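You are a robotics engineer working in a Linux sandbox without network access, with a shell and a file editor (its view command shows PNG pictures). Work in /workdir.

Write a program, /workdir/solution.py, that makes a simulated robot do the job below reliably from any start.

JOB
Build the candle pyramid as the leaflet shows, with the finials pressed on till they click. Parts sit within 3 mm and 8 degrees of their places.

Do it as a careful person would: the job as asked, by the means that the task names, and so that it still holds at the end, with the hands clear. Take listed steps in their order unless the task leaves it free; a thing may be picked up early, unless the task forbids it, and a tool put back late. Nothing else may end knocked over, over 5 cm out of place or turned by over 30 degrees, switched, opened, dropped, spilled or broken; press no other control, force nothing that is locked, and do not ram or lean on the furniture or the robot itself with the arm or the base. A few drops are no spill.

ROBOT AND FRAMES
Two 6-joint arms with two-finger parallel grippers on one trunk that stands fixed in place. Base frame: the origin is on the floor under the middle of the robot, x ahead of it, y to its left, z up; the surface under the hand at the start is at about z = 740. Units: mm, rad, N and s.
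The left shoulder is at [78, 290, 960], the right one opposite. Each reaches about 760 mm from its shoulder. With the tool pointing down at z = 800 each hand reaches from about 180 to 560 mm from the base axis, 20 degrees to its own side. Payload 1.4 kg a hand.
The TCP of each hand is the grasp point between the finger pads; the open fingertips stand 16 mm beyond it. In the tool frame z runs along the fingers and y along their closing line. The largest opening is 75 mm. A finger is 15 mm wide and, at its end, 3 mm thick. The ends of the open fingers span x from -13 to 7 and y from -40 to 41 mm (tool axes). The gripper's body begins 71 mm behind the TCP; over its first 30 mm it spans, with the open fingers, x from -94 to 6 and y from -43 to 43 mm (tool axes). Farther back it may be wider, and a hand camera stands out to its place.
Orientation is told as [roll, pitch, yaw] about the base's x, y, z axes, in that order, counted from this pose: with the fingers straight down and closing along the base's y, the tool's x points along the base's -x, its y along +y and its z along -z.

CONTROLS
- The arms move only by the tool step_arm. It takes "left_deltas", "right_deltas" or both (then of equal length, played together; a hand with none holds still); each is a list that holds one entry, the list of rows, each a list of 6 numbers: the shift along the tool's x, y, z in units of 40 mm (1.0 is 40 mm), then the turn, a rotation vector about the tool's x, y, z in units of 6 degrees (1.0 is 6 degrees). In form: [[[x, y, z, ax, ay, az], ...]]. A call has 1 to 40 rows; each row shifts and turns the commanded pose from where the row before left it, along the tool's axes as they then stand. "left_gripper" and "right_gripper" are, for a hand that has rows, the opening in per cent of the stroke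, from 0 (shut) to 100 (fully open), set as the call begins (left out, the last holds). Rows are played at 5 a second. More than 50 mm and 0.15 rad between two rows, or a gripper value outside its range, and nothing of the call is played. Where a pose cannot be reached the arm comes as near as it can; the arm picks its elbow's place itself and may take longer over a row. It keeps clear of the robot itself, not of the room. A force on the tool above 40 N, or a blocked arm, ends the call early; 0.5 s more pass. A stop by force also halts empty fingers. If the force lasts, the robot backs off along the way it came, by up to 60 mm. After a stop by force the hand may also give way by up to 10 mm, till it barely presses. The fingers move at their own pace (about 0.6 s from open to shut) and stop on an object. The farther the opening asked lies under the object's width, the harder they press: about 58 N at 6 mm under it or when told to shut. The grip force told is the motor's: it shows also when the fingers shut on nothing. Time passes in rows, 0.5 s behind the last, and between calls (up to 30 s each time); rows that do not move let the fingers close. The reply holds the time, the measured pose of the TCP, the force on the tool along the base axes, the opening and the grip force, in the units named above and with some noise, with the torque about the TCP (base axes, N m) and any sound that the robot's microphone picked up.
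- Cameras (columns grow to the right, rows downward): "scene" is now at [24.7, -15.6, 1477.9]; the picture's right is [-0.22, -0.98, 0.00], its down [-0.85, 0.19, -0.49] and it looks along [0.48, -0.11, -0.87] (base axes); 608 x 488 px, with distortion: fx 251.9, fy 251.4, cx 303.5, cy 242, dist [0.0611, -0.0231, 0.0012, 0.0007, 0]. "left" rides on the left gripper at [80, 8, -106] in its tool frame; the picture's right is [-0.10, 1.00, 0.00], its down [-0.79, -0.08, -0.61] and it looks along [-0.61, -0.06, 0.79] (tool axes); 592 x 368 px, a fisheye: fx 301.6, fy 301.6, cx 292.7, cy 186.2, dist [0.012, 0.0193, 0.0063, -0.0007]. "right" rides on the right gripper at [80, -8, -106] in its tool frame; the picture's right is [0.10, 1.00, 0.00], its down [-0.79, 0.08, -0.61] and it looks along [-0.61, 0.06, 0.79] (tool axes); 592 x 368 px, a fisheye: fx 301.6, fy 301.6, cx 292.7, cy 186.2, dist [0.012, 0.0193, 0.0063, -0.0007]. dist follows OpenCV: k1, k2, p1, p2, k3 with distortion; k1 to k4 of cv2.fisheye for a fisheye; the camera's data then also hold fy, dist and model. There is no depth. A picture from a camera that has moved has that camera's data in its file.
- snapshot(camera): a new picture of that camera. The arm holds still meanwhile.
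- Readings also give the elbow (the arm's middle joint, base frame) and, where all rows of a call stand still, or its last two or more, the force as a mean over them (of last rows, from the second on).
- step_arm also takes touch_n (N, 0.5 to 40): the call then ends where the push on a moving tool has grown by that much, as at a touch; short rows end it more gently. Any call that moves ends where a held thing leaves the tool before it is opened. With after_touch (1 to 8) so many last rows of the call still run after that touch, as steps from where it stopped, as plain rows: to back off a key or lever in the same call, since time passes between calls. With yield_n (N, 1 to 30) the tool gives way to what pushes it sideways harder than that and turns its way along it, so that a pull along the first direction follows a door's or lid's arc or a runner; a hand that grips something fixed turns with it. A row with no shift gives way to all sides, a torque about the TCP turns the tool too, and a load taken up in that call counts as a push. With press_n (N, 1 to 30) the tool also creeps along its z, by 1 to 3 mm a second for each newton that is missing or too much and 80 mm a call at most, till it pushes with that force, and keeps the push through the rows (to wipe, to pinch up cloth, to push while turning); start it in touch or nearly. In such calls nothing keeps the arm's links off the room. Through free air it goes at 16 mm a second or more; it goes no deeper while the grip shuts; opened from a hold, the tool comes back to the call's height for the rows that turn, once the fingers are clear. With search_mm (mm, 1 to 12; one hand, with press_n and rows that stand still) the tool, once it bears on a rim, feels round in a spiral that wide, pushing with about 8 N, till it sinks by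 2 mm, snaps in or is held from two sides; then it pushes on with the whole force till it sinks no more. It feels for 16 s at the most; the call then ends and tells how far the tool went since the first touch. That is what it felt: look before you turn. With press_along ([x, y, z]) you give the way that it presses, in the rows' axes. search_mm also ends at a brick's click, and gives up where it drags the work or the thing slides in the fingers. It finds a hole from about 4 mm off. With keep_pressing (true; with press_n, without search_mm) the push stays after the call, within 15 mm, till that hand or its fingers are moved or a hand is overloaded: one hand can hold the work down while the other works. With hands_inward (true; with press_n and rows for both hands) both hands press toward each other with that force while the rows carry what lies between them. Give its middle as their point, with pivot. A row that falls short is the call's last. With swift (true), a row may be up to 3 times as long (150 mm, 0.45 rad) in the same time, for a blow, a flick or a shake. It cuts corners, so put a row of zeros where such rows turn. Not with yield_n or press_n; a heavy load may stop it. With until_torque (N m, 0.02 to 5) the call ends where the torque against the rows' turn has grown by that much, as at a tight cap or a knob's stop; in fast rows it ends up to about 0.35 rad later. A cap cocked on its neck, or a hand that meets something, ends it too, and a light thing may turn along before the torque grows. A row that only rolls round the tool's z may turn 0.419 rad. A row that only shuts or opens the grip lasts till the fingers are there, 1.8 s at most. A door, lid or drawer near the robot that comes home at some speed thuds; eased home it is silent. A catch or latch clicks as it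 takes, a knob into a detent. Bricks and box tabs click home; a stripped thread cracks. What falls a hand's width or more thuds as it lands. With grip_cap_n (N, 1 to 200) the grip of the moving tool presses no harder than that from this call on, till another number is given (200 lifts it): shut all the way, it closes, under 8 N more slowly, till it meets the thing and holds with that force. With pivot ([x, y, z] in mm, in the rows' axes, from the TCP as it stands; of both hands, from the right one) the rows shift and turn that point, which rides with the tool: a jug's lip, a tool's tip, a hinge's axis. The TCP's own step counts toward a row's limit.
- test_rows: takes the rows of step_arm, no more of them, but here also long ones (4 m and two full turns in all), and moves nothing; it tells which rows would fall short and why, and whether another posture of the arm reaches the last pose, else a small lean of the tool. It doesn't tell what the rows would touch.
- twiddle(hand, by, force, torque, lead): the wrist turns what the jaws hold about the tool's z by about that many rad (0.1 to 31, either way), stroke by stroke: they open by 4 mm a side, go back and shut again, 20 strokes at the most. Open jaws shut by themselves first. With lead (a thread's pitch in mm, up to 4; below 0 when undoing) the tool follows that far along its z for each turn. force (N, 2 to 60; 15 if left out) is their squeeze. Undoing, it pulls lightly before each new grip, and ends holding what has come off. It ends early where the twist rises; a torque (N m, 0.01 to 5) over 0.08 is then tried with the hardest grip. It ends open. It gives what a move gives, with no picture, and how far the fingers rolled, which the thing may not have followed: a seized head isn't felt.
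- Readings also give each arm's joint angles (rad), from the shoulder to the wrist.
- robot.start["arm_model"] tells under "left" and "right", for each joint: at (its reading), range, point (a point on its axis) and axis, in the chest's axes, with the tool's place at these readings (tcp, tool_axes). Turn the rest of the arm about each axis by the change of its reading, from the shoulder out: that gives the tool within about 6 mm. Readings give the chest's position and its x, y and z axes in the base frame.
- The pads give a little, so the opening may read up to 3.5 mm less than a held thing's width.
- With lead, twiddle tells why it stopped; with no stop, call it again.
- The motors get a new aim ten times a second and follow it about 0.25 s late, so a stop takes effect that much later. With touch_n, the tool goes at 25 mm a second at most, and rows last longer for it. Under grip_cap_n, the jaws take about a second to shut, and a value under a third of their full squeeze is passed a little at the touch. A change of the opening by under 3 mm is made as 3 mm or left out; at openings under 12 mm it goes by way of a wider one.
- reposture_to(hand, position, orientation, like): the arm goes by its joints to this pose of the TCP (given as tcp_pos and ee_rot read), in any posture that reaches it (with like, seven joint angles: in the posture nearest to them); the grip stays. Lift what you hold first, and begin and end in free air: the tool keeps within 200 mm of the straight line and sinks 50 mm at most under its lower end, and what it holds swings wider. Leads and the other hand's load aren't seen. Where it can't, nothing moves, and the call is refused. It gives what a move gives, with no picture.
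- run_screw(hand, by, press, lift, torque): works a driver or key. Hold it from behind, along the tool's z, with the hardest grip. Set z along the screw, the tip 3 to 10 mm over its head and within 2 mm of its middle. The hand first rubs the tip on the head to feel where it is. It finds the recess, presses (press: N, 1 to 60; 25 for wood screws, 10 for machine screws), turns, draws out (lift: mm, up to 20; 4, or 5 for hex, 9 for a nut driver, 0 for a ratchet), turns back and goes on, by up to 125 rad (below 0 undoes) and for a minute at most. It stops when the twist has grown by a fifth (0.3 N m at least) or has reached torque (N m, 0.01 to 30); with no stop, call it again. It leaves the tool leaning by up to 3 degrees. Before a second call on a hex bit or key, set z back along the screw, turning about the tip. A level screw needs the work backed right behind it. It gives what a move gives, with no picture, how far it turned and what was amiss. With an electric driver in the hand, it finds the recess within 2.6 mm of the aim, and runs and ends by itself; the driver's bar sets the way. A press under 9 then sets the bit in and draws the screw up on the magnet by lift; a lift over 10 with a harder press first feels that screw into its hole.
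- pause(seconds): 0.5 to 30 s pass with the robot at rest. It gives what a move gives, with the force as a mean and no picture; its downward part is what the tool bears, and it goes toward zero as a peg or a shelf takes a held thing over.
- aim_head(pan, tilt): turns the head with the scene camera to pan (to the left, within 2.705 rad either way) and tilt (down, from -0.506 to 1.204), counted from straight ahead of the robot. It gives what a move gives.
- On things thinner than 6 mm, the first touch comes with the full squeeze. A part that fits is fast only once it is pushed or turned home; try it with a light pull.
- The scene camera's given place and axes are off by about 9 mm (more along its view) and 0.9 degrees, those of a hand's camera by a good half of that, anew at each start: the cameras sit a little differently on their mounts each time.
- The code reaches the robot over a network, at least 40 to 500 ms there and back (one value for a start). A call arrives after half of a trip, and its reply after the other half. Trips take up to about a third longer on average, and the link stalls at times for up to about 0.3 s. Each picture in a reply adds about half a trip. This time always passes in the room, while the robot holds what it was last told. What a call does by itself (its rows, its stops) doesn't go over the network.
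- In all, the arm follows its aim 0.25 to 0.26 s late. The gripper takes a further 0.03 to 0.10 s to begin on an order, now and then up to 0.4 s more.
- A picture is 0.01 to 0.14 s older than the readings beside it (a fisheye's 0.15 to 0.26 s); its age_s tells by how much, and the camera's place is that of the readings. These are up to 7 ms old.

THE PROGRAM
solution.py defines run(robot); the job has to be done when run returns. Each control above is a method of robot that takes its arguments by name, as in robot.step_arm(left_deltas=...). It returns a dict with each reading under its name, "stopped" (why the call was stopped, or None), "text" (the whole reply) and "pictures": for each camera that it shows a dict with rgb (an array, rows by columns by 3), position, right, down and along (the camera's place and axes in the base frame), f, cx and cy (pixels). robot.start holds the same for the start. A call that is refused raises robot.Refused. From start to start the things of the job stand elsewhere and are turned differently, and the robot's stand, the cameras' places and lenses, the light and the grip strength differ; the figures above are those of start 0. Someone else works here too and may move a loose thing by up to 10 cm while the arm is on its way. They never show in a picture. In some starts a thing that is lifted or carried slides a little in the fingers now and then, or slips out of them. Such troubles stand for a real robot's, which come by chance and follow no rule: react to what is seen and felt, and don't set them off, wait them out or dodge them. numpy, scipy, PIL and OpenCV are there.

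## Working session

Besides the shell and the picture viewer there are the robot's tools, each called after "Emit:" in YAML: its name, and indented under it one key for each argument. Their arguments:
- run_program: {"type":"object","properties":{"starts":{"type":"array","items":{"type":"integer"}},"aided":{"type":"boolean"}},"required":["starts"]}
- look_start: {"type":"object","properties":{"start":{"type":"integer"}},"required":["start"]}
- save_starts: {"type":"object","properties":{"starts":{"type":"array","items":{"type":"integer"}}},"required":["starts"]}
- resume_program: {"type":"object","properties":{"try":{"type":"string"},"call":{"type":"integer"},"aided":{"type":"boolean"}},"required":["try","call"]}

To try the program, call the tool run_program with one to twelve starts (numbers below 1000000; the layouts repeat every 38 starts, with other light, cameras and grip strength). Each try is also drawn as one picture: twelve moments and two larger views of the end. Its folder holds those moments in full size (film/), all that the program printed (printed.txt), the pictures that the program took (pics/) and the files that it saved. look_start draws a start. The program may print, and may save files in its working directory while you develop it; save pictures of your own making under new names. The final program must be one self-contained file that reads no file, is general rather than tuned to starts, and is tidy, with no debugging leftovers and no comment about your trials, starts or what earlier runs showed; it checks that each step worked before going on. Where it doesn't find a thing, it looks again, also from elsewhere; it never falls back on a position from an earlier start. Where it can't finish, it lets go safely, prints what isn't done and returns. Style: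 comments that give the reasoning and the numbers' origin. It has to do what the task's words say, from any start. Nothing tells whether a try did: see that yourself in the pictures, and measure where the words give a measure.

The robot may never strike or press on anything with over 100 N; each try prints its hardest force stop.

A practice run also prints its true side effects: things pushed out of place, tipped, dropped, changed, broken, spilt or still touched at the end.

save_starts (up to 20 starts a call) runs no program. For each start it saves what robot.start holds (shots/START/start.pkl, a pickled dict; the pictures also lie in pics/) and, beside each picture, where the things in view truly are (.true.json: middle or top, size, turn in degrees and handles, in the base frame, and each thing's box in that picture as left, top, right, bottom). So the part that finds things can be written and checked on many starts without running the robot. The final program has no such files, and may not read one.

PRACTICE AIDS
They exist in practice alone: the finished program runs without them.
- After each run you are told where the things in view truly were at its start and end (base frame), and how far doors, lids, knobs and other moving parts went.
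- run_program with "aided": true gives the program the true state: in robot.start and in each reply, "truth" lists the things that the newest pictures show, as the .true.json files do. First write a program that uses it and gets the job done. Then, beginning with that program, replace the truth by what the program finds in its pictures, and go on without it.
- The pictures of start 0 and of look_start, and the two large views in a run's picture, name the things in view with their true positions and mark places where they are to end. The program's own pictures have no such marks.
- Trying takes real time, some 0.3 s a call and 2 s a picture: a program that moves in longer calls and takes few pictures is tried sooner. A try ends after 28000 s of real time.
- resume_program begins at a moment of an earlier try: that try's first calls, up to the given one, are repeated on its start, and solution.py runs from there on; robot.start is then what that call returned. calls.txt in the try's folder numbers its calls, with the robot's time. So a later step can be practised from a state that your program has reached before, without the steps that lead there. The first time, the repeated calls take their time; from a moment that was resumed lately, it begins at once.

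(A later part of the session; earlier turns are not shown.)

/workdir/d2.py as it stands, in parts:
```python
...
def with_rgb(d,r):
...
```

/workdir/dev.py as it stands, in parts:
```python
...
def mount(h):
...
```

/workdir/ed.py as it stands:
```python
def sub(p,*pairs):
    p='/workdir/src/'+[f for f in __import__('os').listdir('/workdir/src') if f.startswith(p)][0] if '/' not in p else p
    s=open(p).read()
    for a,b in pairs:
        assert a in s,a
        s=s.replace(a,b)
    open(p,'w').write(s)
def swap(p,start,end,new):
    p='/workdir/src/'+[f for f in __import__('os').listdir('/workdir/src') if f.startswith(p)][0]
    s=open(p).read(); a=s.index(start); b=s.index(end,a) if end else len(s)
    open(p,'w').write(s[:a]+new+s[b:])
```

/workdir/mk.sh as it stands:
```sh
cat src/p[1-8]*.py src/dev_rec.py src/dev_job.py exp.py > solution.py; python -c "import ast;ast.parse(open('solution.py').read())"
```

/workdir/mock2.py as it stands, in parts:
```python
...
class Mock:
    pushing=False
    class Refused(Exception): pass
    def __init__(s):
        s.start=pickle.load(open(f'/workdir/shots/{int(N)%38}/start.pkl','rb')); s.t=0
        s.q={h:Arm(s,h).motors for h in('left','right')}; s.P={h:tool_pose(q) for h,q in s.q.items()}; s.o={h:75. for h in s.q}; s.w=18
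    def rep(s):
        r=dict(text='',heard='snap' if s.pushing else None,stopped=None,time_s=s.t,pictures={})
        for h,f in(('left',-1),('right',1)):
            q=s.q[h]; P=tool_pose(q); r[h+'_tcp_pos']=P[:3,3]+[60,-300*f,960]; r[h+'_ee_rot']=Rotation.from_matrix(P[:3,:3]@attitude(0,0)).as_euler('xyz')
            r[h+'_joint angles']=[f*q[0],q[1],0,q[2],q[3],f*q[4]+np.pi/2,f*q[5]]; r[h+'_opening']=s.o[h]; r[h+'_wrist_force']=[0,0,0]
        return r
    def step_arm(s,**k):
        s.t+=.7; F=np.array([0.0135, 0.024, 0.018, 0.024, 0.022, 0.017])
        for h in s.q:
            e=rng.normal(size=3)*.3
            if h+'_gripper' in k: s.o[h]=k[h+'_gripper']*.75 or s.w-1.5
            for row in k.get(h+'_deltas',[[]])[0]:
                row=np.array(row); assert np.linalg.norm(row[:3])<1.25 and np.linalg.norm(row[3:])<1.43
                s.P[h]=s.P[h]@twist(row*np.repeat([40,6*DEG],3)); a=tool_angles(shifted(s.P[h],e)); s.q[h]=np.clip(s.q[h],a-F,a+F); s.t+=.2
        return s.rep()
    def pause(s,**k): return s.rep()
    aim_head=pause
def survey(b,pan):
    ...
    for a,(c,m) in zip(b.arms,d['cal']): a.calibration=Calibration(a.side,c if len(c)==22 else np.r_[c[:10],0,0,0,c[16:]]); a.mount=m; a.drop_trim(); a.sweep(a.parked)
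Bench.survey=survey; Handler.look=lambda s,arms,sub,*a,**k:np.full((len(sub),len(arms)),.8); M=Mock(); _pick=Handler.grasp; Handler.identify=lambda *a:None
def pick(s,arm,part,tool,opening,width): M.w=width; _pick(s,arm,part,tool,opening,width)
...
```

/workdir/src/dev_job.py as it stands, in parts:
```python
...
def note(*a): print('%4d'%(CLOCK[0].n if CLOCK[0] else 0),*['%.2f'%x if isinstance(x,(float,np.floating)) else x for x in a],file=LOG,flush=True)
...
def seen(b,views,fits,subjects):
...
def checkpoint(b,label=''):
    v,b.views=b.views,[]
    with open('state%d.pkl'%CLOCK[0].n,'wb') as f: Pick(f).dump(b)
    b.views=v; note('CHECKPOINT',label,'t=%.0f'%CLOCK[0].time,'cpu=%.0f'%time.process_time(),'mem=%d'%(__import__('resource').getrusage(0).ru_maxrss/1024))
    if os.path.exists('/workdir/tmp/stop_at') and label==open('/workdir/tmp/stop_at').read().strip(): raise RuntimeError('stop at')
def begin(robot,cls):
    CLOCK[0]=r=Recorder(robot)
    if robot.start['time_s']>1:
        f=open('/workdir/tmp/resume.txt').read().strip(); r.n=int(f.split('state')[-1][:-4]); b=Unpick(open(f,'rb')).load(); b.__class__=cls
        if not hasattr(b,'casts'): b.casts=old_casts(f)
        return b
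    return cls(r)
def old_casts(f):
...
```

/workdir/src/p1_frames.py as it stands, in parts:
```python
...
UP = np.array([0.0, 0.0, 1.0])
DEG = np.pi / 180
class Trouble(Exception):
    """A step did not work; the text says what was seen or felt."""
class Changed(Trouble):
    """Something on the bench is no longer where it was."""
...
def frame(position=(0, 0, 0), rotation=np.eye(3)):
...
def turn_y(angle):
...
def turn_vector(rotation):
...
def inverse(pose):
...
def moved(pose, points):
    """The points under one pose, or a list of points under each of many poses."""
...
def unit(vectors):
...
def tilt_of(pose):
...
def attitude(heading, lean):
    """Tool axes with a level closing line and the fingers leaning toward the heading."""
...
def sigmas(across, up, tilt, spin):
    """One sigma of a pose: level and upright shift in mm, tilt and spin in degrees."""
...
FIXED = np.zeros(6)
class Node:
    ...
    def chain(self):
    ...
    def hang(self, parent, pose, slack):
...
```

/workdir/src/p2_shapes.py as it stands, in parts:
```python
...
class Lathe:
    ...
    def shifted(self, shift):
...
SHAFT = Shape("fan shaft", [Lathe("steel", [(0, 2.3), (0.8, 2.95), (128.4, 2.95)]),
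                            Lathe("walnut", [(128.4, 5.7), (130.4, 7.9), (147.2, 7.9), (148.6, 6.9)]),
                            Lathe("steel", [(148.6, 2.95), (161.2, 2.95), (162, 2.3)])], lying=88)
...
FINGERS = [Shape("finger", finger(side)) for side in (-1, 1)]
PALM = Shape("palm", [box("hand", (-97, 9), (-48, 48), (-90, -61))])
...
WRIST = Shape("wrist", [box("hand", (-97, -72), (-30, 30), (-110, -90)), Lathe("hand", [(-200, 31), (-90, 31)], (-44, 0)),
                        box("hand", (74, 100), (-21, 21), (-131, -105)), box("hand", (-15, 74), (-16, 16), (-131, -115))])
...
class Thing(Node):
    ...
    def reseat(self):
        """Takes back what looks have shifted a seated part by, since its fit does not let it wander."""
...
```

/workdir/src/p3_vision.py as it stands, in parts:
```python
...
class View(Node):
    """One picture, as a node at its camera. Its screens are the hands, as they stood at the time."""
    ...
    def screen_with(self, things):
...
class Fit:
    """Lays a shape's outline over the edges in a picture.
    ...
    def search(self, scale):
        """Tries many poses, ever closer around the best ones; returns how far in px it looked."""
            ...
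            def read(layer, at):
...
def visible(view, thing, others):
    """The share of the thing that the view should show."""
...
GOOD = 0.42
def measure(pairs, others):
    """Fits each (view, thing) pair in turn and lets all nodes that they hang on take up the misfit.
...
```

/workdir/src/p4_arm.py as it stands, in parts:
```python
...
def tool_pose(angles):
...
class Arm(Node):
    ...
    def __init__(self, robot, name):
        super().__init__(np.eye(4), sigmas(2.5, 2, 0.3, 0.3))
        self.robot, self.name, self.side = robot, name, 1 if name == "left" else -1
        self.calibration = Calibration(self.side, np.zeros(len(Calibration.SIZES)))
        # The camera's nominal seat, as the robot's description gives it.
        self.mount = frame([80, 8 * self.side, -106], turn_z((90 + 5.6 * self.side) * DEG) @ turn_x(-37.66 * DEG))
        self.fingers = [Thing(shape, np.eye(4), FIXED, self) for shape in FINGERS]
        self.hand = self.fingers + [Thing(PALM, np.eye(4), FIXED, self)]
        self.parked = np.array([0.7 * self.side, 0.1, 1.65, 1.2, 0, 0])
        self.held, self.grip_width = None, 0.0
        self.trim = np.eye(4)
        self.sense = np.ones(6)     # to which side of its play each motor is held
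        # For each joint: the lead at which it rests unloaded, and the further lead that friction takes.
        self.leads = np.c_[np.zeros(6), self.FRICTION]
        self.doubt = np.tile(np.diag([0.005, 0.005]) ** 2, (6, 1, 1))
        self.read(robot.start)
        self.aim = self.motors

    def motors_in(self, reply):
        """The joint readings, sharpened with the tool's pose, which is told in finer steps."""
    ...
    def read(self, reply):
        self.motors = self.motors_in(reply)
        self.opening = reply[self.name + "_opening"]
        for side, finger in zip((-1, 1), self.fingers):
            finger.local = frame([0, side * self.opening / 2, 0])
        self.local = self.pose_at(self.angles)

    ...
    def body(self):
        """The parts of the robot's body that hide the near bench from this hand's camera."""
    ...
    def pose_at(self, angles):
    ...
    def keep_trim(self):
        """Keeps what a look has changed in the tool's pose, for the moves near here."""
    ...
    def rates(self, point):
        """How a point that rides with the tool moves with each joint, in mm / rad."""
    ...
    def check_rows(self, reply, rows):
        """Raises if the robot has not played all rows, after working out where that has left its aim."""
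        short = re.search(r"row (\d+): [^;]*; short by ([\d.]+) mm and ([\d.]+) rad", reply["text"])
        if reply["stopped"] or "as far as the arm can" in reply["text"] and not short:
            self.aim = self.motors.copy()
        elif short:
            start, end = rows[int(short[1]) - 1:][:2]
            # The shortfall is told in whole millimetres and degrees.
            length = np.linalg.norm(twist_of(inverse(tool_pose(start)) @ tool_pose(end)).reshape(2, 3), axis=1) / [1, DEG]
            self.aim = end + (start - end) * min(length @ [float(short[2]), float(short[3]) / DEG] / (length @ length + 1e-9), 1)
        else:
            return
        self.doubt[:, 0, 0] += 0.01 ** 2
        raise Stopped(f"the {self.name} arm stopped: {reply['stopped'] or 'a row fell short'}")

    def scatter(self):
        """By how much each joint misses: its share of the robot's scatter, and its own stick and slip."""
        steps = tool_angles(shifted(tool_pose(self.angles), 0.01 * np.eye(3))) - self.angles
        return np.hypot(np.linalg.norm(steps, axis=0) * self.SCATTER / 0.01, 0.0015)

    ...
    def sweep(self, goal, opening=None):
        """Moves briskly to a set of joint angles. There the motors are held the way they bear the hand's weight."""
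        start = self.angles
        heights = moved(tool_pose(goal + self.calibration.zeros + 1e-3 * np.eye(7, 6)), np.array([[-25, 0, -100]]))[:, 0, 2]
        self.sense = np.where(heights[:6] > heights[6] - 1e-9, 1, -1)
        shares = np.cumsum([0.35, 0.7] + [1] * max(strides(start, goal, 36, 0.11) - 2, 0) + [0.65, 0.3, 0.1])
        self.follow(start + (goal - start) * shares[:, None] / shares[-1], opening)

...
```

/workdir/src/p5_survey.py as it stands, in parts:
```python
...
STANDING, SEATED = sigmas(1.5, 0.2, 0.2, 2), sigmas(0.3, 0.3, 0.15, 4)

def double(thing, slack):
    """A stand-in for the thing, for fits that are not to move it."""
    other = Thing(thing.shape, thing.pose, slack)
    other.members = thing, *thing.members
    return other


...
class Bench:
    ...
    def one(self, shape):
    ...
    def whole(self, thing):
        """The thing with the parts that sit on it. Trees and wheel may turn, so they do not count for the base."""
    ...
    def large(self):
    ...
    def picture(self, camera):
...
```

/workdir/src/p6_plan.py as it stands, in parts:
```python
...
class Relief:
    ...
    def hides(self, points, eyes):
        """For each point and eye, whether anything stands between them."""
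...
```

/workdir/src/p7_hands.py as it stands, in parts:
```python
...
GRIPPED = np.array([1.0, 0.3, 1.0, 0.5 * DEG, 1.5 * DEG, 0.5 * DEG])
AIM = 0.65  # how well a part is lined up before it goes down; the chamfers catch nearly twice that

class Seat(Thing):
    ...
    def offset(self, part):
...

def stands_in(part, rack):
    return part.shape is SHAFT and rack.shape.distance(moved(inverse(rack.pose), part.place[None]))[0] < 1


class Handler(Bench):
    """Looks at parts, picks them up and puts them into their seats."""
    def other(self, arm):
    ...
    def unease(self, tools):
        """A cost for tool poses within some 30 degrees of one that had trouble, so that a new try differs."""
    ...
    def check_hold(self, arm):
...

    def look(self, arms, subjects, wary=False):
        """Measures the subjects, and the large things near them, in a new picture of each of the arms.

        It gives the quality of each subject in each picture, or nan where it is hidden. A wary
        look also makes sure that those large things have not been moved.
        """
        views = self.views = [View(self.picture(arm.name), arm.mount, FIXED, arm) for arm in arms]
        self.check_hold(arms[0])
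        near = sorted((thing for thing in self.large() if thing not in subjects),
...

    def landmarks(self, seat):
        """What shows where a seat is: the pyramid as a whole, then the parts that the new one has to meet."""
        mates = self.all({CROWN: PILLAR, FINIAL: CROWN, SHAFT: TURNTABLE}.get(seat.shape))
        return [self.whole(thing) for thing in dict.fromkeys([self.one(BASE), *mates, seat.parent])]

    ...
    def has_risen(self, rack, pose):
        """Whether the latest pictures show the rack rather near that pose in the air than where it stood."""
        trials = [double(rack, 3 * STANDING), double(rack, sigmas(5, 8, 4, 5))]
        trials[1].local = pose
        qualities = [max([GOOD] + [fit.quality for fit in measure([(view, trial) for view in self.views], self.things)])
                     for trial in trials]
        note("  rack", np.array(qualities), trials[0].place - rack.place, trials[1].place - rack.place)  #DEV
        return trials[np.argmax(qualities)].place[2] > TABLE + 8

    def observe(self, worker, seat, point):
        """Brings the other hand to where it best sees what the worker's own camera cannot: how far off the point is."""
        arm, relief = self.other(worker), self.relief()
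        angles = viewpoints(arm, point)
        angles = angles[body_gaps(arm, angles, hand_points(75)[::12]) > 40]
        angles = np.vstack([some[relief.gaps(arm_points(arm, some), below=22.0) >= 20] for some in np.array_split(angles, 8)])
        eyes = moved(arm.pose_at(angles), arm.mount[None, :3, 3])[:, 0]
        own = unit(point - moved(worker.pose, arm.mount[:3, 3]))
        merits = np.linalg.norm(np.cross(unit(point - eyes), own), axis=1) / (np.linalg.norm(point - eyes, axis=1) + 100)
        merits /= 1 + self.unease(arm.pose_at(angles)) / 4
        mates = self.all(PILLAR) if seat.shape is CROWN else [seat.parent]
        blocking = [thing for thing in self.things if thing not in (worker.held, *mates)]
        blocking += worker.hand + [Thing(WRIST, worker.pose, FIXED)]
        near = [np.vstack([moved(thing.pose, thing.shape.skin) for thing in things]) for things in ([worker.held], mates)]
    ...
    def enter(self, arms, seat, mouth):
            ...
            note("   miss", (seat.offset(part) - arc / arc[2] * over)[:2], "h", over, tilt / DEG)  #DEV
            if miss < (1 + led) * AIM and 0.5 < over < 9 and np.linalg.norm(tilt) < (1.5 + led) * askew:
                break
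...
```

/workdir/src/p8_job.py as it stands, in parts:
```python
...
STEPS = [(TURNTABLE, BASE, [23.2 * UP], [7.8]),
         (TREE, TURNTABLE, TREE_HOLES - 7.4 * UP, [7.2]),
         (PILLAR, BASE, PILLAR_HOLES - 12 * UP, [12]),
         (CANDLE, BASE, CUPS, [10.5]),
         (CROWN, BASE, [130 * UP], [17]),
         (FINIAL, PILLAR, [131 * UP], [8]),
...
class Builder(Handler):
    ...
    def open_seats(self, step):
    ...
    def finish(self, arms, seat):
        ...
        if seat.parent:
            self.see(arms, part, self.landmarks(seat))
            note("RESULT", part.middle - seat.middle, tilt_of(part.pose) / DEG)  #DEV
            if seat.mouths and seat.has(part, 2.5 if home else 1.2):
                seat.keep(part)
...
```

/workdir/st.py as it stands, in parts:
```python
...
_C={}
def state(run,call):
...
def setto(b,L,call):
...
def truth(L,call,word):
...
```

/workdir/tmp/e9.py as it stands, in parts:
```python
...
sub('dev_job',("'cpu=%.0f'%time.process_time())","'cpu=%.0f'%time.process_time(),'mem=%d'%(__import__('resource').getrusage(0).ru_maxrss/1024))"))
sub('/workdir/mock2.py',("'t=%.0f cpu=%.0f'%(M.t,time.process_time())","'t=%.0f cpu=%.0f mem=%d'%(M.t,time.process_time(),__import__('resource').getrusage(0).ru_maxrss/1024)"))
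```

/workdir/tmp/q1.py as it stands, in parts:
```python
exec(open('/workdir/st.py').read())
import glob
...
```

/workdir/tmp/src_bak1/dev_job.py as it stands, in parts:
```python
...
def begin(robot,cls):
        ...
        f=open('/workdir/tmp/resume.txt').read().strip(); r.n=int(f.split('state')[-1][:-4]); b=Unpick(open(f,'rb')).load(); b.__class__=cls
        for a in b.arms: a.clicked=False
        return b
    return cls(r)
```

```bash
cd /workdir && cat > tmp/e56.py <<'E'
import sys; sys.path.insert(0,'/workdir')
from ed import *
swap('p7','''    def look(self, arms, subjects, wary=False):''','''    def landmarks(self, seat):''','''    def look(self, arms, subjects, wary=False, earlier=()):
        """Measures the subjects, and the large things near them, in a new picture of each arm and in earlier ones.

        It gives the quality of each subject in each picture, or nan where it is hidden. A wary
        look also makes sure that those large things have not been moved.
        """
        views = self.views = [*(View(self.picture(arm.name), arm.mount, FIXED, arm) for arm in arms), *earlier]
        self.check_hold(arms[0])
        for arm, view in zip(arms, views):
            view.screen_with(arm.hand + arm.body() + self.other(arm).hand + [Thing(WRIST, self.other(arm).pose, FIXED)])
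        near = sorted((thing for thing in self.large() if thing not in subjects),
                      key=lambda thing: np.linalg.norm(thing.middle - subjects[0].middle))
        pairs, held = [], arms[0].held
        for view in views:
            shown = [thing for thing in near[:3] if visible(view, thing, self.things) > 0.3][:2]
            pairs += [(view, thing) for thing in shown + [part for part in subjects if visible(view, part, self.things) > GLIMPSE]]
        slacks = {thing: thing.slack for subject in subjects for thing in subject.chain()
                  if thing in self.things and thing.foot is None}
        for doubt in (1, 3, 10):
            # A part may have slid in the fingers or on the bench, so a poor fit gets a wider search.
            for thing in self.things:
                thing.reseat()
            for thing, slack in slacks.items():
                thing.slack = slack * (doubt if thing is held else min(doubt, 3))
            fits = dict(zip(pairs, measure(pairs, self.things)))
            for thing, slack in slacks.items():
                thing.slack = slack
            qualities = np.array([[fits[view, thing].quality if (view, thing) in fits and fits[view, thing].count >= Fit.FEWEST
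                                   else np.nan for view in views] for thing in subjects])
            if not (qualities < GOOD).any() or doubt > 1 and (not held or is_found(held, qualities[-1])):
                break
            if (qualities[-1, 1:] < GOOD / 2).any() and doubt > 1:
                # The hand's own camera hardly sees a swing between the pads, so the others have the first word.
                pairs.sort(key=lambda pair: pair[0] is views[0])
        seen(self, views, fits, subjects)  #DEV
        for arm in arms:
            arm.keep_trim()
        for (_, thing), fit in fits.items() if wary else ():
            if thing not in subjects and fit.share > 0.4 and fit.quality < 0.7 * GOOD:
                raise Changed(f"the {thing.shape.name} is not where it was seen")
        return qualities

    def see(self, arms, part, landmarks=(), earlier=()):
        """Measures a part against some landmarks. One at least has to show, and the first has to fit if it does."""
        qualities = self.look(arms, [*landmarks, self.whole(part)], earlier=earlier)
        good = (qualities > GOOD).any(1)
        good[-1] &= part is not arms[0].held or is_found(part, qualities[-1])
        if landmarks and not good[0] and (qualities[0] > 0).any():
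            raise Changed("the pyramid is not as it was")
        if not good[-1] or landmarks and not good[:-1].any():
            raise Trouble(f"the {(landmarks[0] if good[-1] else part).shape.name} is not where it was expected")

    def see_over(self, arms, seat, mouth):
        """Measures the held part against its seat. That takes two directions, if need be both from the other hand."""
        self.see(arms, arms[0].held, self.landmarks(seat))
        if len(arms) > 1 and visible(self.views[0], self.landmarks(seat)[0], self.things) <= GLIMPSE:
            first = self.views[1]
            first.hang(None, first.pose, arms[1].slack)
            self.observe(arms[0], seat, seat.place + (mouth + 5) * UP, first.place)
            self.see(arms, arms[0].held, self.landmarks(seat), [first])

''')
sub('p7',('''def stands_in(part, rack):''','''def is_found(part, qualities):
    """Whether a held part fits in one picture, and is not plainly missing in another. Small ones often show faintly."""
    return (qualities > GOOD).any() and (part.shape.is_small or not (qualities < GOOD / 2).any())


def stands_in(part, rack):'''),
('''AIM = 0.65 ''','''GLIMPSE = 0.05  # the least share of a thing that is worth fitting
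AIM = 0.65 '''),
('''    def observe(self, worker, seat, point):
        """Brings the other hand to where it best sees what the worker's own camera cannot: how far off the point is."""
''','''    def observe(self, worker, seat, point, first=None):
        """Brings the other hand to where it best sees how far off a point is from a first eye, by default the worker's."""
'''),
('''        own = unit(point - moved(worker.pose, arm.mount[:3, 3]))
        merits = np.linalg.norm(np.cross(unit(point - eyes), own), axis=1) / (np.linalg.norm(point - eyes, axis=1) + 100)
        merits /= 1 + self.unease(arm.pose_at(angles)) / 4
''','''        sight = unit(point - (moved(worker.pose, worker.mount[:3, 3]) if first is None else first))
        # The parts' long edges are upright, so a level angle between the two sights counts most.
        merits = np.linalg.norm(np.cross(unit(point - eyes), sight) * [0.5, 0.5, 1], axis=1)
        merits /= (np.linalg.norm(point - eyes, axis=1) + 100) * (1 + self.unease(arm.pose_at(angles)) / 4)
        axis = moved(inverse(arm.pose_at(angles)) @ worker.held.pose, np.outer((0.3, 0.6, 0.9), seat.shape.height * UP))
        for finger, pad in zip(FINGERS, np.array([(0, -37.5, 0), (0, 37.5, 0)])):
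            merits *= 1 - finger.hides(axis.reshape(-1, 3) - pad, arm.mount[:3, 3] - pad, 0).reshape(-1, 3).mean(1) / 2
'''),
('''            self.see(arms, part, self.landmarks(seat))
            arc, over = arm.rates(part.place)[:, 1], seat.offset(part)[2] - mouth
''','''            self.see_over(arms, seat, mouth)
            arc, over = arm.rates(part.place)[:, 1], seat.offset(part)[2] - mouth
'''),
('''            if miss < (1 + led) * AIM and 0.5 < over < 9''','''            if miss > 15:
                raise Trouble(f"the {part.shape.name} has been pushed aside")
            if miss < (1 + led) * AIM and 0.5 < over < 9'''))
sub('p4',('''        self.aim = self.motors

''','''        self.aim, self.aim_known = self.motors, False

'''),
('''        self.motors = self.motors_in(reply)
''','''        self.motors, self.readings = self.motors_in(reply), reply[self.name + "_joint angles"]
'''),
('''        self.doubt[:, 0, 0] += 0.01 ** 2
        raise Stopped''','''        self.aim_known = False
        raise Stopped'''),
('''    def scatter(self):''','''    def pin_aim(self):
        """Tells the robot the aim outright. Rows are only steps, so an error in where they begin would stay for good."""
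        pose = shifted(tool_pose(self.aim), [60, 300 * self.side, 960])
        orientation = Rotation.from_matrix(pose[:3, :3] @ attitude(0, 0)).as_euler("xyz")
        with contextlib.suppress(self.robot.Refused):
            reply = self.robot.reposture_to(hand=self.name, position=pose[:3, 3].tolist(),
                                            orientation=orientation.tolist(), like=list(self.readings))
            note("  pin", self.name, (self.motors_in(reply) - self.motors) * 1000, reply["stopped"])  #DEV
            self.read(reply)
            self.aim_known = not reply["stopped"]

    def scatter(self):'''),
('''There the motors are held the way they bear the hand's weight."""
        start = self.angles
''','''There the motors are held the way they bear the hand's weight."""
        if not self.aim_known:
            self.pin_aim()
        start = self.angles
'''))
E
python tmp/e56.py; python - <<'E'
p='/workdir/src/dev_job.py'; s=open(p).read()
s=s.replace("        return b\n    return cls(r)","        for a in b.arms:\n            if not hasattr(a,'aim_known'): a.aim_known=False; a.readings=robot.start[a.name+'_joint angles']\n        return b\n    return cls(r)")
open(p,'w').write(s)
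p='/workdir/mock2.py'; s=open(p).read()
s=s.replace("    aim_head=pause","    aim_head=reposture_to=pause")
s=s.replace("Handler.identify=lambda *a:None","Handler.identify=lambda *a:None; Handler.see_over=lambda *a:None; Handler.has_risen=lambda *a:False")
open(p,'w').write(s)
E
bash mk.sh; cat rp.py; sed -n '/^class Replay/,/^def overlay/p' d2.py; cat lk2.py; grep CHECKP runs/038_start34/log.txt | tail -3;  grep CHECKP runs/038_start27/log.txt | tail -3
```

```text
"""Replays recorded replies from a checkpoint. usage: rp.py RUN STATE STOP [script]; log in tmp/rp"""
import os; os.environ['OMP_NUM_THREADS']='1'; os.environ['OPENBLAS_NUM_THREADS']='1'
import sys,pickle,glob,shutil
RUN,ST,STOP=sys.argv[1],int(sys.argv[2]),int(sys.argv[3]); shutil.rmtree('/workdir/runs/rp',ignore_errors=True); os.makedirs('/workdir/runs/rp'); os.chdir('/workdir/runs/rp')
exec(compile(open('/workdir/solution.py').read(),'/workdir/solution.py','exec'))
src=open('/workdir/d2.py').read(); exec(src[src.index('def rec('):src.index('class Replay')])
class End(BaseException): pass
class Rep:
    class Refused(Exception): pass
    def __init__(s): s.d,s.L=rec(RUN); s.n=ST; s.start=with_rgb(s.d,s.L[0][2]); s.time=0
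    def __getattr__(s,name):
        if name.startswith('__'): raise AttributeError(name)
        def call(**k):
            if name=='snapshot':
                while not(s.L[s.n+1][0]==name and s.L[s.n+1][1]==k):
                    s.n+=1
                    if s.L[s.n][0]=='step_arm': note('   SKIP'); [a.read(s.L[s.n][2]) for a in b.arms if a.name+'_deltas' in s.L[s.n][1]]
            elif 0 in [v for a,v in k.items() if 'gripper' in a]:
                while 0 not in [v for a,v in s.L[s.n+1][1].items() if 'gripper' in a]: s.n+=1
            elif s.L[s.n+1][0]!=name: note('   EXTRA'); return dict(s.last,text='',stopped=None)
            s.n+=1
            if s.n>STOP: raise End
            r=s.L[s.n][2]; s.truth=r.get('truth') or s.__dict__.get('truth')
            if name!='snapshot': s.last=r
            return with_rgb(s.d,r)
        return call
CLOCK[0]=R=Rep()
if ST:
    b=Unpick(open(f'{R.d}/state{ST}.pkl','rb')).load()
    for k,v in Builder(R).__dict__.items(): b.__dict__.setdefault(k,v)
else: b=Builder(R)
checkpoint=lambda b,l='':note('CHECKPOINT',l)
def go(f=None):
    try: (f or b.build)()
    except End: pass
if len(sys.argv)>4: exec(open('/workdir/'+sys.argv[4]).read())
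else: go()
class Replay:
    class Refused(Exception): pass
    def __init__(s,run): s.d,s.L=rec(run); s.n=0; s.start=with_rgb(s.d,s.L[0][2]); s.truth=s.start.get('truth'); s.time=0
    def __getattr__(s,name):
        def call(**k):
            if name=='snapshot' and k['camera']=='scene' and s.n>10 and len(s.L)<70: return with_rgb(s.d,s.L[4][2])
            s.n+=1
            while s.L[s.n][0]!=name: s.n+=1
            r=s.L[s.n][2]
            if name=='step_arm' and s.n+1<len(s.L) and s.L[s.n+1][0]=='pause': r=s.L[s.n+1][2]
            return with_rgb(s.d,r)
        return call
SHAPES={s.name:s for s in list(globals().values()) if isinstance(s,Shape)}
def load_survey(n):
    import mock
    d=pickle.load(open(f'/workdir/tmp/survey_{n}.pkl','rb')); b=globals().get('Builder',Bench)(mock.M(int(n)%38)); b.clutter=d['clutter']; b.bare=d['bare']
    b.things=[Thing(SHAPES[k],p,STANDING) for k,p in d['things']]
    for a,(c,m) in zip(b.arms,d['cal']): a.calibration=Calibration(a.side,c if len(c)==22 else np.r_[c[:10],0,0,0,c[16:]]); a.mount=m; a.drop_trim()
    return b
def relief_image(r,k=0):
    h=r.layers[k][100:950,200:1300]; return cv2.applyColorMap(np.uint8(np.clip(np.sqrt(h.clip(0))*17,0,255)),cv2.COLORMAP_TURBO)[::-1,::-1,::-1].copy()
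import sys,cv2,glob,numpy as np
ims=[]
for x in sys.argv[1:]:
    run,ns=x.split(':')
    for n in ns.split(','):
        im=cv2.imread('/workdir/runs/%s/look%03d.jpg'%(run,int(n))); ims+=[im[:,k:k+600].copy() for k in range(0,im.shape[1],600)]; cv2.putText(ims[-1],run[9:]+':'+n,(5,35),0,1.2,(0,255,255),3)
c=min(len(ims),3 if len(ims) in(3,5,6,9) else 4 if len(ims)>6 else 2); ims+=[0*ims[0]]*(-len(ims)%c); S=np.vstack([np.hstack(ims[k:k+c]) for k in range(0,len(ims),c)])
f=min(1,1500/S.shape[1],1130/S.shape[0]); cv2.imwrite('/workdir/tmp/a.png',cv2.resize(S,None,fx=f,fy=f,interpolation=cv2.INTER_AREA))
1072 CHECKPOINT finial t=2071 cpu=329 mem=337
1372 CHECKPOINT fan shaft t=2597 cpu=381 mem=337
1409 CHECKPOINT vane wheel t=2662 cpu=387 mem=337
 922 CHECKPOINT finial t=2064 cpu=216 mem=340
1257 CHECKPOINT fan shaft t=2649 cpu=252 mem=340
1301 CHECKPOINT vane wheel t=2737 cpu=259 mem=340
```

```bash
cd /workdir && cat >> st.py <<'E'
def replay_look(b,run,call,subjects,arms):
    d,L=_C[run]; setto(b,L,call)
    if not hasattr(b,'casts'): b.casts=old_casts(d+'/x')
    def picture(cam):
        c=next(i for i in range(call,0,-1) if L[i][0]=='snapshot' and L[i][1]['camera']==cam)
        return dict(with_rgb(d,L[c][2])['pictures'][cam],bench=b.casts[cam])
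    b.picture=picture; return b.look(arms,subjects)
E
cat > tmp/q3.py <<'E'
exec(open('/workdir/st.py').read())
run='038_start34'; b,L=state(run,1099); a=b.arms[0]; sh=b.one(SHAFT); seat=b.open_seats(STEPS[6])[0]
sh.hang(a,shifted(seat.pose,147*UP),GRIPPED); a.held=sh; a.grip_width=a.opening
print(replay_look(b,run,1099,[*b.landmarks(seat),sh],b.arms)[-1]); l0=sh.local.copy()
for c in (1106,1110,1113,1116,1139,1153,1189,1211):
    sh.local=l0.copy(); q=replay_look(b,run,c,[*b.landmarks(seat),sh],b.arms); print(c,q[-1],seat.offset(sh),tilt_of(sh.pose)/DEG)
E
python tmp/q3.py
```

```text
[0.76 0.82]
1106 [0.74 0.69] [  0.72  -0.81 135.64] 0.3043863675645941
1110 [0.76 0.73] [  0.14   0.24 139.65] 0.2745084824023994
1113 [0.74 0.69] [ -0.74   0.1  131.51] 1.0019899371119079
1116 [0.79 0.65] [ 15.19 -15.31 108.94] 6.883988083828189
1139 [0.65 0.33] [  4.04  -0.6  148.27] 1.6702541205764805
1153 [0.65 0.45] [ 30.21 -24.27 120.28] 31.831077679576367
1189 [0.67  nan] [  2.12  -1.8  119.72] 0.5128905498835586
1211 [0.57 0.38] [-16.1   12.49  20.45] 1.684719643924774
```

```bash
cd /workdir && cat > tmp/e57.py <<'E'
import sys; sys.path.insert(0,'/workdir')
from ed import *
sub('p7',('''            view.screen_with(arm.hand + arm.body() + self.other(arm).hand + [Thing(WRIST, self.other(arm).pose, FIXED)])
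''','''            view.screen_with(arm.hand + arm.body() + [Thing(WRIST, self.other(arm).pose, FIXED)])
            view.screens += self.other(arm).hand
'''),
('''        pairs, held = [], arms[0].held
        for view in views:
            shown = [thing for thing in near[:3] if visible(view, thing, self.things) > 0.3][:2]
            pairs += [(view, thing) for thing in shown + [part for part in subjects if visible(view, part, self.things) > GLIMPSE]]
''','''        pairs, held = [], arms[0].held
        # The shaft's end shows too faintly to tell its height, but the fingers round it do tell.
        fingers = [double(finger, sigmas(0.7, 0.7, 0.3, 0.3), arms[0]) for finger in arms[0].fingers if held and held.shape is SHAFT]
        for view in views:
            shown = [thing for thing in near[:3] if visible(view, thing, self.things) > 0.3][:2]
            shown += [thing for thing in subjects[:-1] + fingers * (view is not views[0]) + subjects[-1:]
                      if visible(view, thing, self.things) > GLIMPSE]
            pairs += [(view, thing) for thing in shown]
'''))
sub('p5',('''def double(thing, slack):
    """A stand-in for the thing, for fits that are not to move it."""
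    other = Thing(thing.shape, thing.pose, slack)
''','''def double(thing, slack, parent=None):
    """A stand-in for the thing, for fits that are not to move it."""
    other = Thing(thing.shape, thing.local if parent else thing.pose, slack, parent)
'''))
E
python tmp/e57.py; bash mk.sh; cat > tmp/q3.py <<'E'
import sys; A=sys.argv[1:]
exec(open('/workdir/st.py').read())
for run,c0,cs in (('038_start34',1099,(1106,1110,1113)),('038_start27',955,(963,968,972,976,983,987,992,998,1006,1010,1014,1026,1029,1033)),('038_start36',1066,(1079,1085,1089,1108,1112,1120,1124,1135,1139))):
    b,L=state(run,c0); a=b.arms[0]; sh=b.one(SHAFT); seat=b.open_seats(STEPS[6])[0]
    sh.hang(a,shifted(seat.pose,147*UP),GRIPPED); a.held=sh; a.grip_width=a.opening; _s=setto
    for c in (c0,*cs):
        q=replay_look(b,run,c,[*b.landmarks(seat),sh],b.arms); print(SEEN[0],c,q[-1],seat.offset(sh)-125*UP,'%.1f'%(tilt_of(sh.pose)/DEG),a.trim[:3,3],turn_vector(a.trim[:3,:3])/DEG)
        def setto(b,L,call):
            for a in b.arms: a.read(next(r for _,_,r in L[call::-1] if a.name+'_joint angles' in r))
    setto=_s
E
python tmp/q3.py; grep look tmp/w/log.txt | sed -n '2p;8p;22p'; ln -sfn /workdir/tmp/w runs/w; python lk2.py w:3,11,24
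```

```text
1 1099 [0.76 0.82] [ 0.87 -1.4  17.44] 0.5 [ 2.08 -0.35 -3.27] [-0.01 -0.08  0.  ]
2 1106 [0.74 0.6 ] [ 0.61 -1.16  1.73] 0.5 [ 2.52 -0.97 -8.01] [-0.01 -0.05  0.  ]
3 1110 [0.76 0.55] [-0.07 -0.09  5.3 ] 0.3 [ 2.56 -0.82 -8.84] [-0.   -0.03  0.  ]
4 1113 [0.74 0.6 ] [-1.06 -0.06 -2.11] 1.3 [ 2.87 -1.06 -8.85] [0.   0.01 0.  ]
5 955 [0.84 0.59] [ 1.31 -1.18 24.29] 0.4 [ 1.1  -0.87  3.05] [-0.03 -0.41 -0.  ]
6 963 [0.82 0.62] [ 1.18 -2.74  3.69] 0.1 [ 0.56 -2.43  2.78] [-0.02 -0.79 -0.  ]
7 968 [0.8  0.66] [ 0.15 -3.87  3.3 ] 0.9 [ 0.39 -1.96  2.47] [-0.01 -0.88 -0.01]
8 972 [0.82 0.66] [ 0.38 -3.43  0.96] 1.1 [ 0.18 -1.61  3.41] [ 0.01 -0.92 -0.01]
9 976 [0.87 0.64] [0.82 2.23 5.61] 0.7 [ 0.39 -2.3   2.6 ] [ 0.02 -0.99 -0.01]
10 983 [0.86 0.63] [1.2  0.43 8.23] 0.5 [ 0.58 -1.8   2.72] [ 0.04 -1.03 -0.01]
11 987 [0.84 0.63] [0.13 0.27 6.64] 0.7 [ 0.56 -1.42  2.66] [ 0.05 -0.99 -0.01]
12 992 [0.85 0.59] [0.49 2.27 2.64] 0.9 [ 0.63 -0.23  1.46] [ 0.07 -1.04 -0.01]
13 998 [0.84 0.58] [1.11 0.99 1.22] 0.7 [ 1.05  1.32 -0.21] [ 0.08 -1.15 -0.01]
14 1006 [0.83 0.57] [1.07 1.56 1.22] 1.1 [ 1.4   2.92 -1.89] [ 0.09 -1.15 -0.01]
15 1010 [0.81 0.58] [-0.42 -0.41  1.54] 0.8 [ 1.04  3.19 -2.18] [ 0.1  -1.16 -0.01]
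16 1014 [0.81 0.53] [0.3  0.23 1.53] 0.5 [ 1.03  4.05 -3.01] [ 0.11 -1.24 -0.01]
17 1026 [0.81 0.63] [ 0.82 -1.15 10.68] 0.6 [1.48 3.4  2.63] [ 0.1  -1.25 -0.01]
18 1029 [0.81 0.62] [0.19 0.28 5.01] 1.2 [1.06 4.36 2.48] [ 0.11 -1.3  -0.01]
19 1033 [0.81 0.66] [-0.48 -9.97 -1.53] 1.5 [ 1.48 -2.64  1.02] [-0.38 -1.18 -0.  ]
20 1066 [0.78 0.86] [ 0.23  0.05 24.76] 0.6 [ 0.72 -0.5   1.39] [-0.04 -0.06 -0.  ]
21 1079 [0.8  0.92] [1.28 0.11 4.7 ] 0.4 [ 0.75 -0.2   0.88] [-0.08 -0.13 -0.  ]
22 1085 [0.8  0.93] [0.58 0.05 4.35] 0.1 [ 0.96 -0.09  0.66] [-0.1  -0.17 -0.  ]
23 1089 [0.79 0.93] [ 0.79  1.06 -1.48] 0.9 [ 1.31 -0.09  0.65] [-0.12 -0.22 -0.  ]
24 1108 [0.8  0.93] [ 0.12 -0.6   5.57] 0.7 [1.34 0.07 1.08] [-0.15 -0.28 -0.  ]
25 1112 [0.81 0.93] [-0.02 -0.34  0.15] 1.2 [1.49 0.16 1.08] [-0.16 -0.31 -0.  ]
26 1120 [0.79 0.92] [ 0.51 -0.18  5.89] 0.3 [1.75 0.29 0.66] [-0.17 -0.33 -0.  ]
27 1124 [0.79 0.92] [ 0.37  0.12 -0.01] 0.9 [1.83 0.47 0.66] [-0.17 -0.36 -0.  ]
28 1135 [0.8  0.92] [ 0.38 -0.6   6.54] 0.4 [1.76 0.73 1.09] [-0.2 -0.4 -0. ]
29 1139 [0.79 0.91] [-0.24 -0.87  1.28] 1.1 [1.85 0.8  1.93] [-0.2  -0.41 -0.  ]
   0   look 2 fa73 | va67 wi68 ba66 tu55 cr50 fa60 arm [ 2.5 -0.3  4.1]
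   0   look 8 fa81 | va75 lo83 ba65 tu55 cr52 fi0 fa66 arm [-0.3  0.2 -1. ]
   0   look 22 fa80 | va68 wi84 ba66 tu51 cr51 fa92 arm [0.1 0.2 0.2]
```

View /workdir/tmp/a.png

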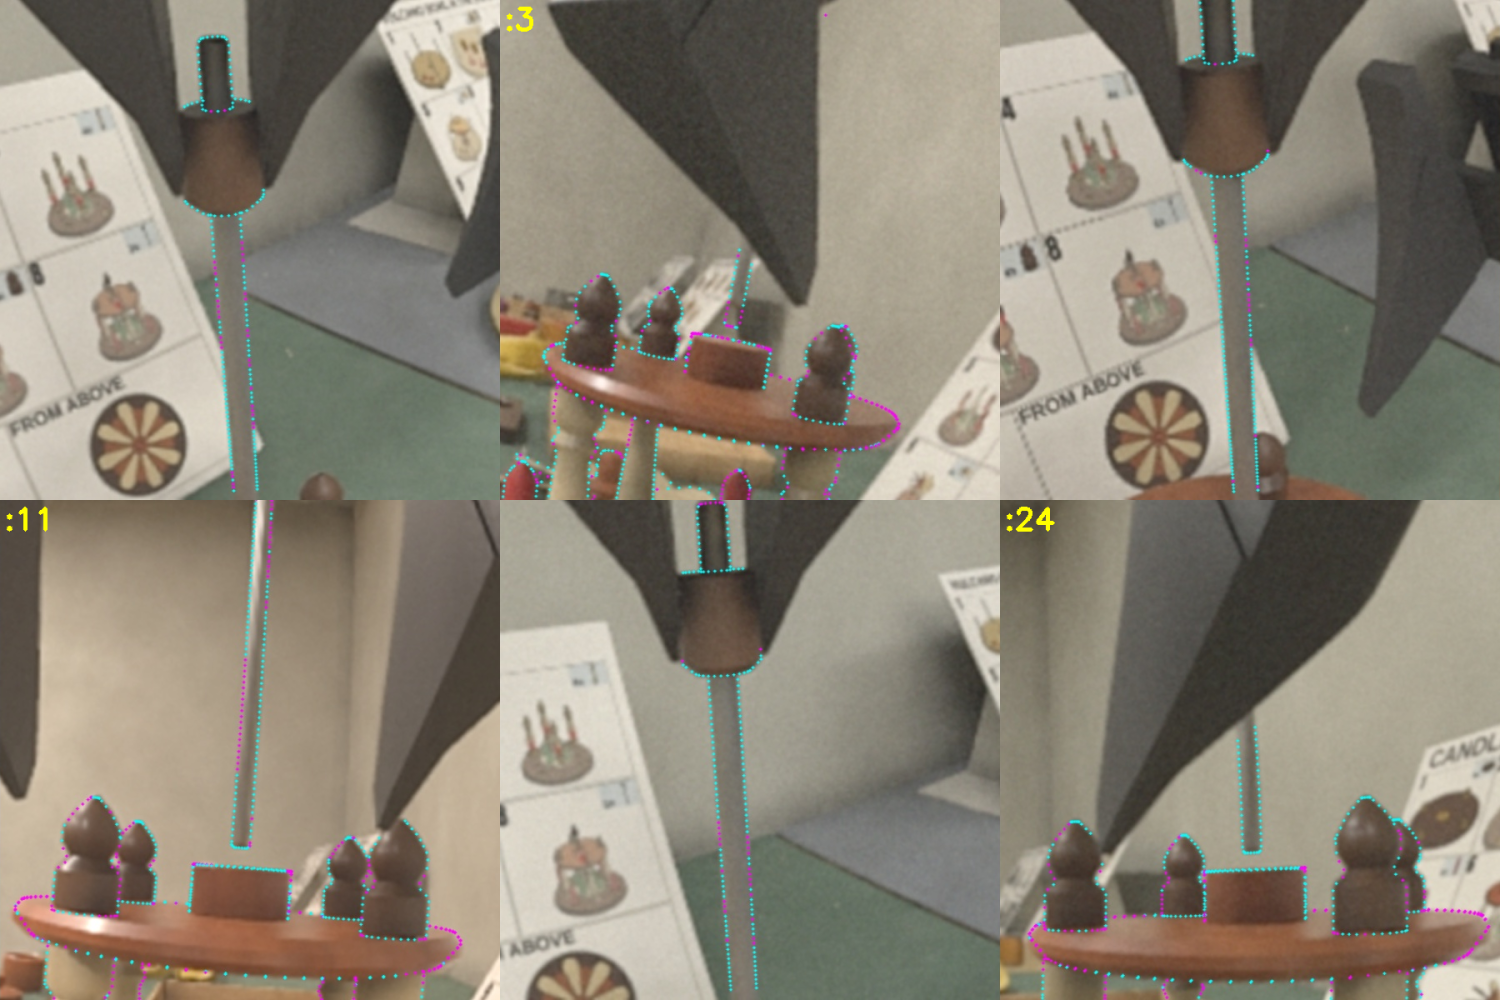

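```bash
cd /workdir && cat > tmp/e58.py <<'E'
import sys; sys.path.insert(0,'/workdir')
from ed import *
sub('p7',('''            view.screen_with(arm.hand + arm.body() + [Thing(WRIST, self.other(arm).pose, FIXED)])
            view.screens += self.other(arm).hand
''','''            view.screen_with(arm.hand + arm.body() + self.other(arm).hand + [Thing(WRIST, self.other(arm).pose, FIXED)])
'''),
('''        pairs, held = [], arms[0].held
        # The shaft's end shows too faintly to tell its height, but the fingers round it do tell.
        fingers = [double(finger, sigmas(0.7, 0.7, 0.3, 0.3), arms[0]) for finger in arms[0].fingers if held and held.shape is SHAFT]
        for view in views:
            shown = [thing for thing in near[:3] if visible(view, thing, self.things) > 0.3][:2]
            shown += [thing for thing in subjects[:-1] + fingers * (view is not views[0]) + subjects[-1:]
                      if visible(view, thing, self.things) > GLIMPSE]
            pairs += [(view, thing) for thing in shown]
''','''        pairs, held = [], arms[0].held
        for view in views:
            shown = [thing for thing in near[:3] if visible(view, thing, self.things) > 0.3][:2]
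            shown += [thing for thing in subjects if visible(view, thing, self.things) > GLIMPSE]
            pairs += [(view, thing) for thing in shown]
'''),
('''doubt > 1 and (not held or is_found(held, qualities[-1])):
                break
            if (qualities[-1, 1:] < GOOD / 2).any() and doubt > 1:
                # The hand's own camera hardly sees a swing between the pads, so the others have the first word.
                pairs.sort(key=lambda pair: pair[0] is views[0])
''','''doubt > 1 and ((qualities[-1] > GOOD).any() or not held):
                break
'''),
('''        good[-1] &= part is not arms[0].held or is_found(part, qualities[-1])
''',''),
('''def is_found(part, qualities):
    """Whether a held part fits in one picture, and is not plainly missing in another. Small ones often show faintly."""
    return (qualities > GOOD).any() and (part.shape.is_small or not (qualities < GOOD / 2).any())


''',''),
('''            raise Changed("the pyramid is not as it was")
''','''            raise Changed("the pyramid is not as it was")
        if part is arms[0].held and not part.shape.is_small and (qualities[-1, 1:] < 0.6 * GOOD).any():
            self.find_swing(part)
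            raise Trouble(f"the {part.shape.name} has swung in the fingers")
'''),
('''    def see_over(self, arms, seat, mouth):''','''    def find_swing(self, part):
        """Finds how far a knock has swung a held part between the pads, which the hand's own camera hardly sees."""
        pads = part.parent.pose @ frame(10 * UP)
        poses = pads @ frame(rotation=turn_y(np.arange(-64, 65, 8) * DEG)) @ inverse(pads) @ part.pose
        for view in self.views:
            view.hang(None, view.pose, FIXED)
        trials = [double(part, sigmas(3, 3, 3, 0)) for _ in poses]
        for trial, pose in zip(trials, poses):
            trial.local = pose
        qualities = [min(fit.quality for fit in measure([(view, trial) for view in self.views[::-1]], self.things))
                     for trial in trials]
        note("  swing", np.array(qualities))  #DEV
        if max(qualities) > GOOD:
            part.hang(part.parent, trials[np.argmax(qualities)].pose, GRIPPED)

    def see_over(self, arms, seat, mouth):'''),
('''        for finger, pad in zip(FINGERS, np.array([(0, -37.5, 0), (0, 37.5, 0)])):
            merits *= 1 - finger.hides(axis.reshape(-1, 3) - pad, arm.mount[:3, 3] - pad, 0).reshape(-1, 3).mean(1) / 2
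''','''        for own, at in zip([*FINGERS, PALM], np.outer((-37.5, 37.5, 0), (0, 1, 0))):
            merits *= 1 - 0.7 * own.hides(axis.reshape(-1, 3) - at, arm.mount[:3, 3] - at, 0).reshape(-1, 3).mean(1)
'''))
sub('p5',('''def double(thing, slack, parent=None):
    """A stand-in for the thing, for fits that are not to move it."""
    other = Thing(thing.shape, thing.local if parent else thing.pose, slack, parent)
''','''def double(thing, slack, pose=None):
    """A stand-in for the thing, for fits that are not to move it."""
    other = Thing(thing.shape, thing.pose if pose is None else pose, slack)
'''))
sub('p7',('''        trials = [double(part, sigmas(3, 3, 3, 0)) for _ in poses]
        for trial, pose in zip(trials, poses):
            trial.local = pose
''','''        trials = [double(part, sigmas(4, 3, 3, 3), pose) for pose in poses]
'''),('''        trials = [double(rack, 3 * STANDING), double(rack, sigmas(5, 8, 4, 5))]
        trials[1].local = pose
''','''        trials = [double(rack, 3 * STANDING), double(rack, sigmas(5, 8, 4, 5), pose)]
'''))
E
python tmp/e58.py; bash mk.sh; cat > tmp/q3.py <<'E'
exec(open('/workdir/st.py').read())
run='038_start34'; b,L=state(run,1099); a=b.arms[0]; sh=b.one(SHAFT); seat=b.open_seats(STEPS[6])[0]
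sh.hang(a,shifted(seat.pose,147*UP),GRIPPED); a.held=sh; a.grip_width=a.opening
print(replay_look(b,run,1099,[*b.landmarks(seat),sh],b.arms)[-1]); l0=sh.local.copy()
for c in (1116,1139,1153,1189,1211):
    sh.local=l0.copy(); q=replay_look(b,run,c,[*b.landmarks(seat),sh],b.arms); b.find_swing(sh); q2=replay_look(b,run,c,[*b.landmarks(seat),sh],b.arms); print(c,q[-1],q2[-1],sh.middle,tilt_of(sh.pose)/DEG,truth(L,c,'shaft'))
E
python tmp/q3.py; grep swing tmp/w/log.txt
```

```text
[0.76 0.82]
1116 [0.63 0.19] [0.79 0.64] [493.62 -24.88 959.4 ] 6.774727754628721 [([487.0, -19.0, 960.0], 6)]
1139 [0.65 0.09] [0.75 0.92] [ 446.8    14.61 1006.14] 28.232657254560536 [([440.0, 21.0, 1007.0], 28)]
1153 [0.65 0.13] [0.74 0.7 ] [443.44  12.92 988.58] 27.38101862299228 [([437.0, 21.0, 989.0], 26)]
1189 [0.66 0.12] [0.73 0.78] [440.88  17.89 979.57] 29.802640914764883 [([434.0, 23.0, 980.0], 29)]
1211 [0.54 0.14] [0.72 0.71] [424.46  37.01 890.25] 46.776521939057254 [([419.0, 41.0, 890.0], 46)]
   0   swing [0.12 0.11 0.14 0.18 0.18 0.18 0.19 0.13 0.15 0.42 0.56 0.41 0.34 0.33 0.32 0.2  0.19]
   0   swing [0.   0.   0.14 0.12 0.12 0.12 0.1  0.1  0.09 0.13 0.21 0.55 0.75 0.73 0.19 0.19 0.16]
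   0   swing [0.2  0.19 0.23 0.2  0.17 0.15 0.15 0.18 0.1  0.12 0.23 0.42 0.37 0.5  0.24 0.18 0.2 ]
   0   swing [0.17 0.25 0.3  0.19 0.2  0.17 0.17 0.13 0.11 0.2  0.22 0.72 0.71 0.47 0.23 0.2  0.18]
   0   swing [0.2  0.25 0.29 0.19 0.25 0.23 0.21 0.2  0.22 0.24 0.31 0.23 0.29 0.3  0.7  0.49 0.24]
```

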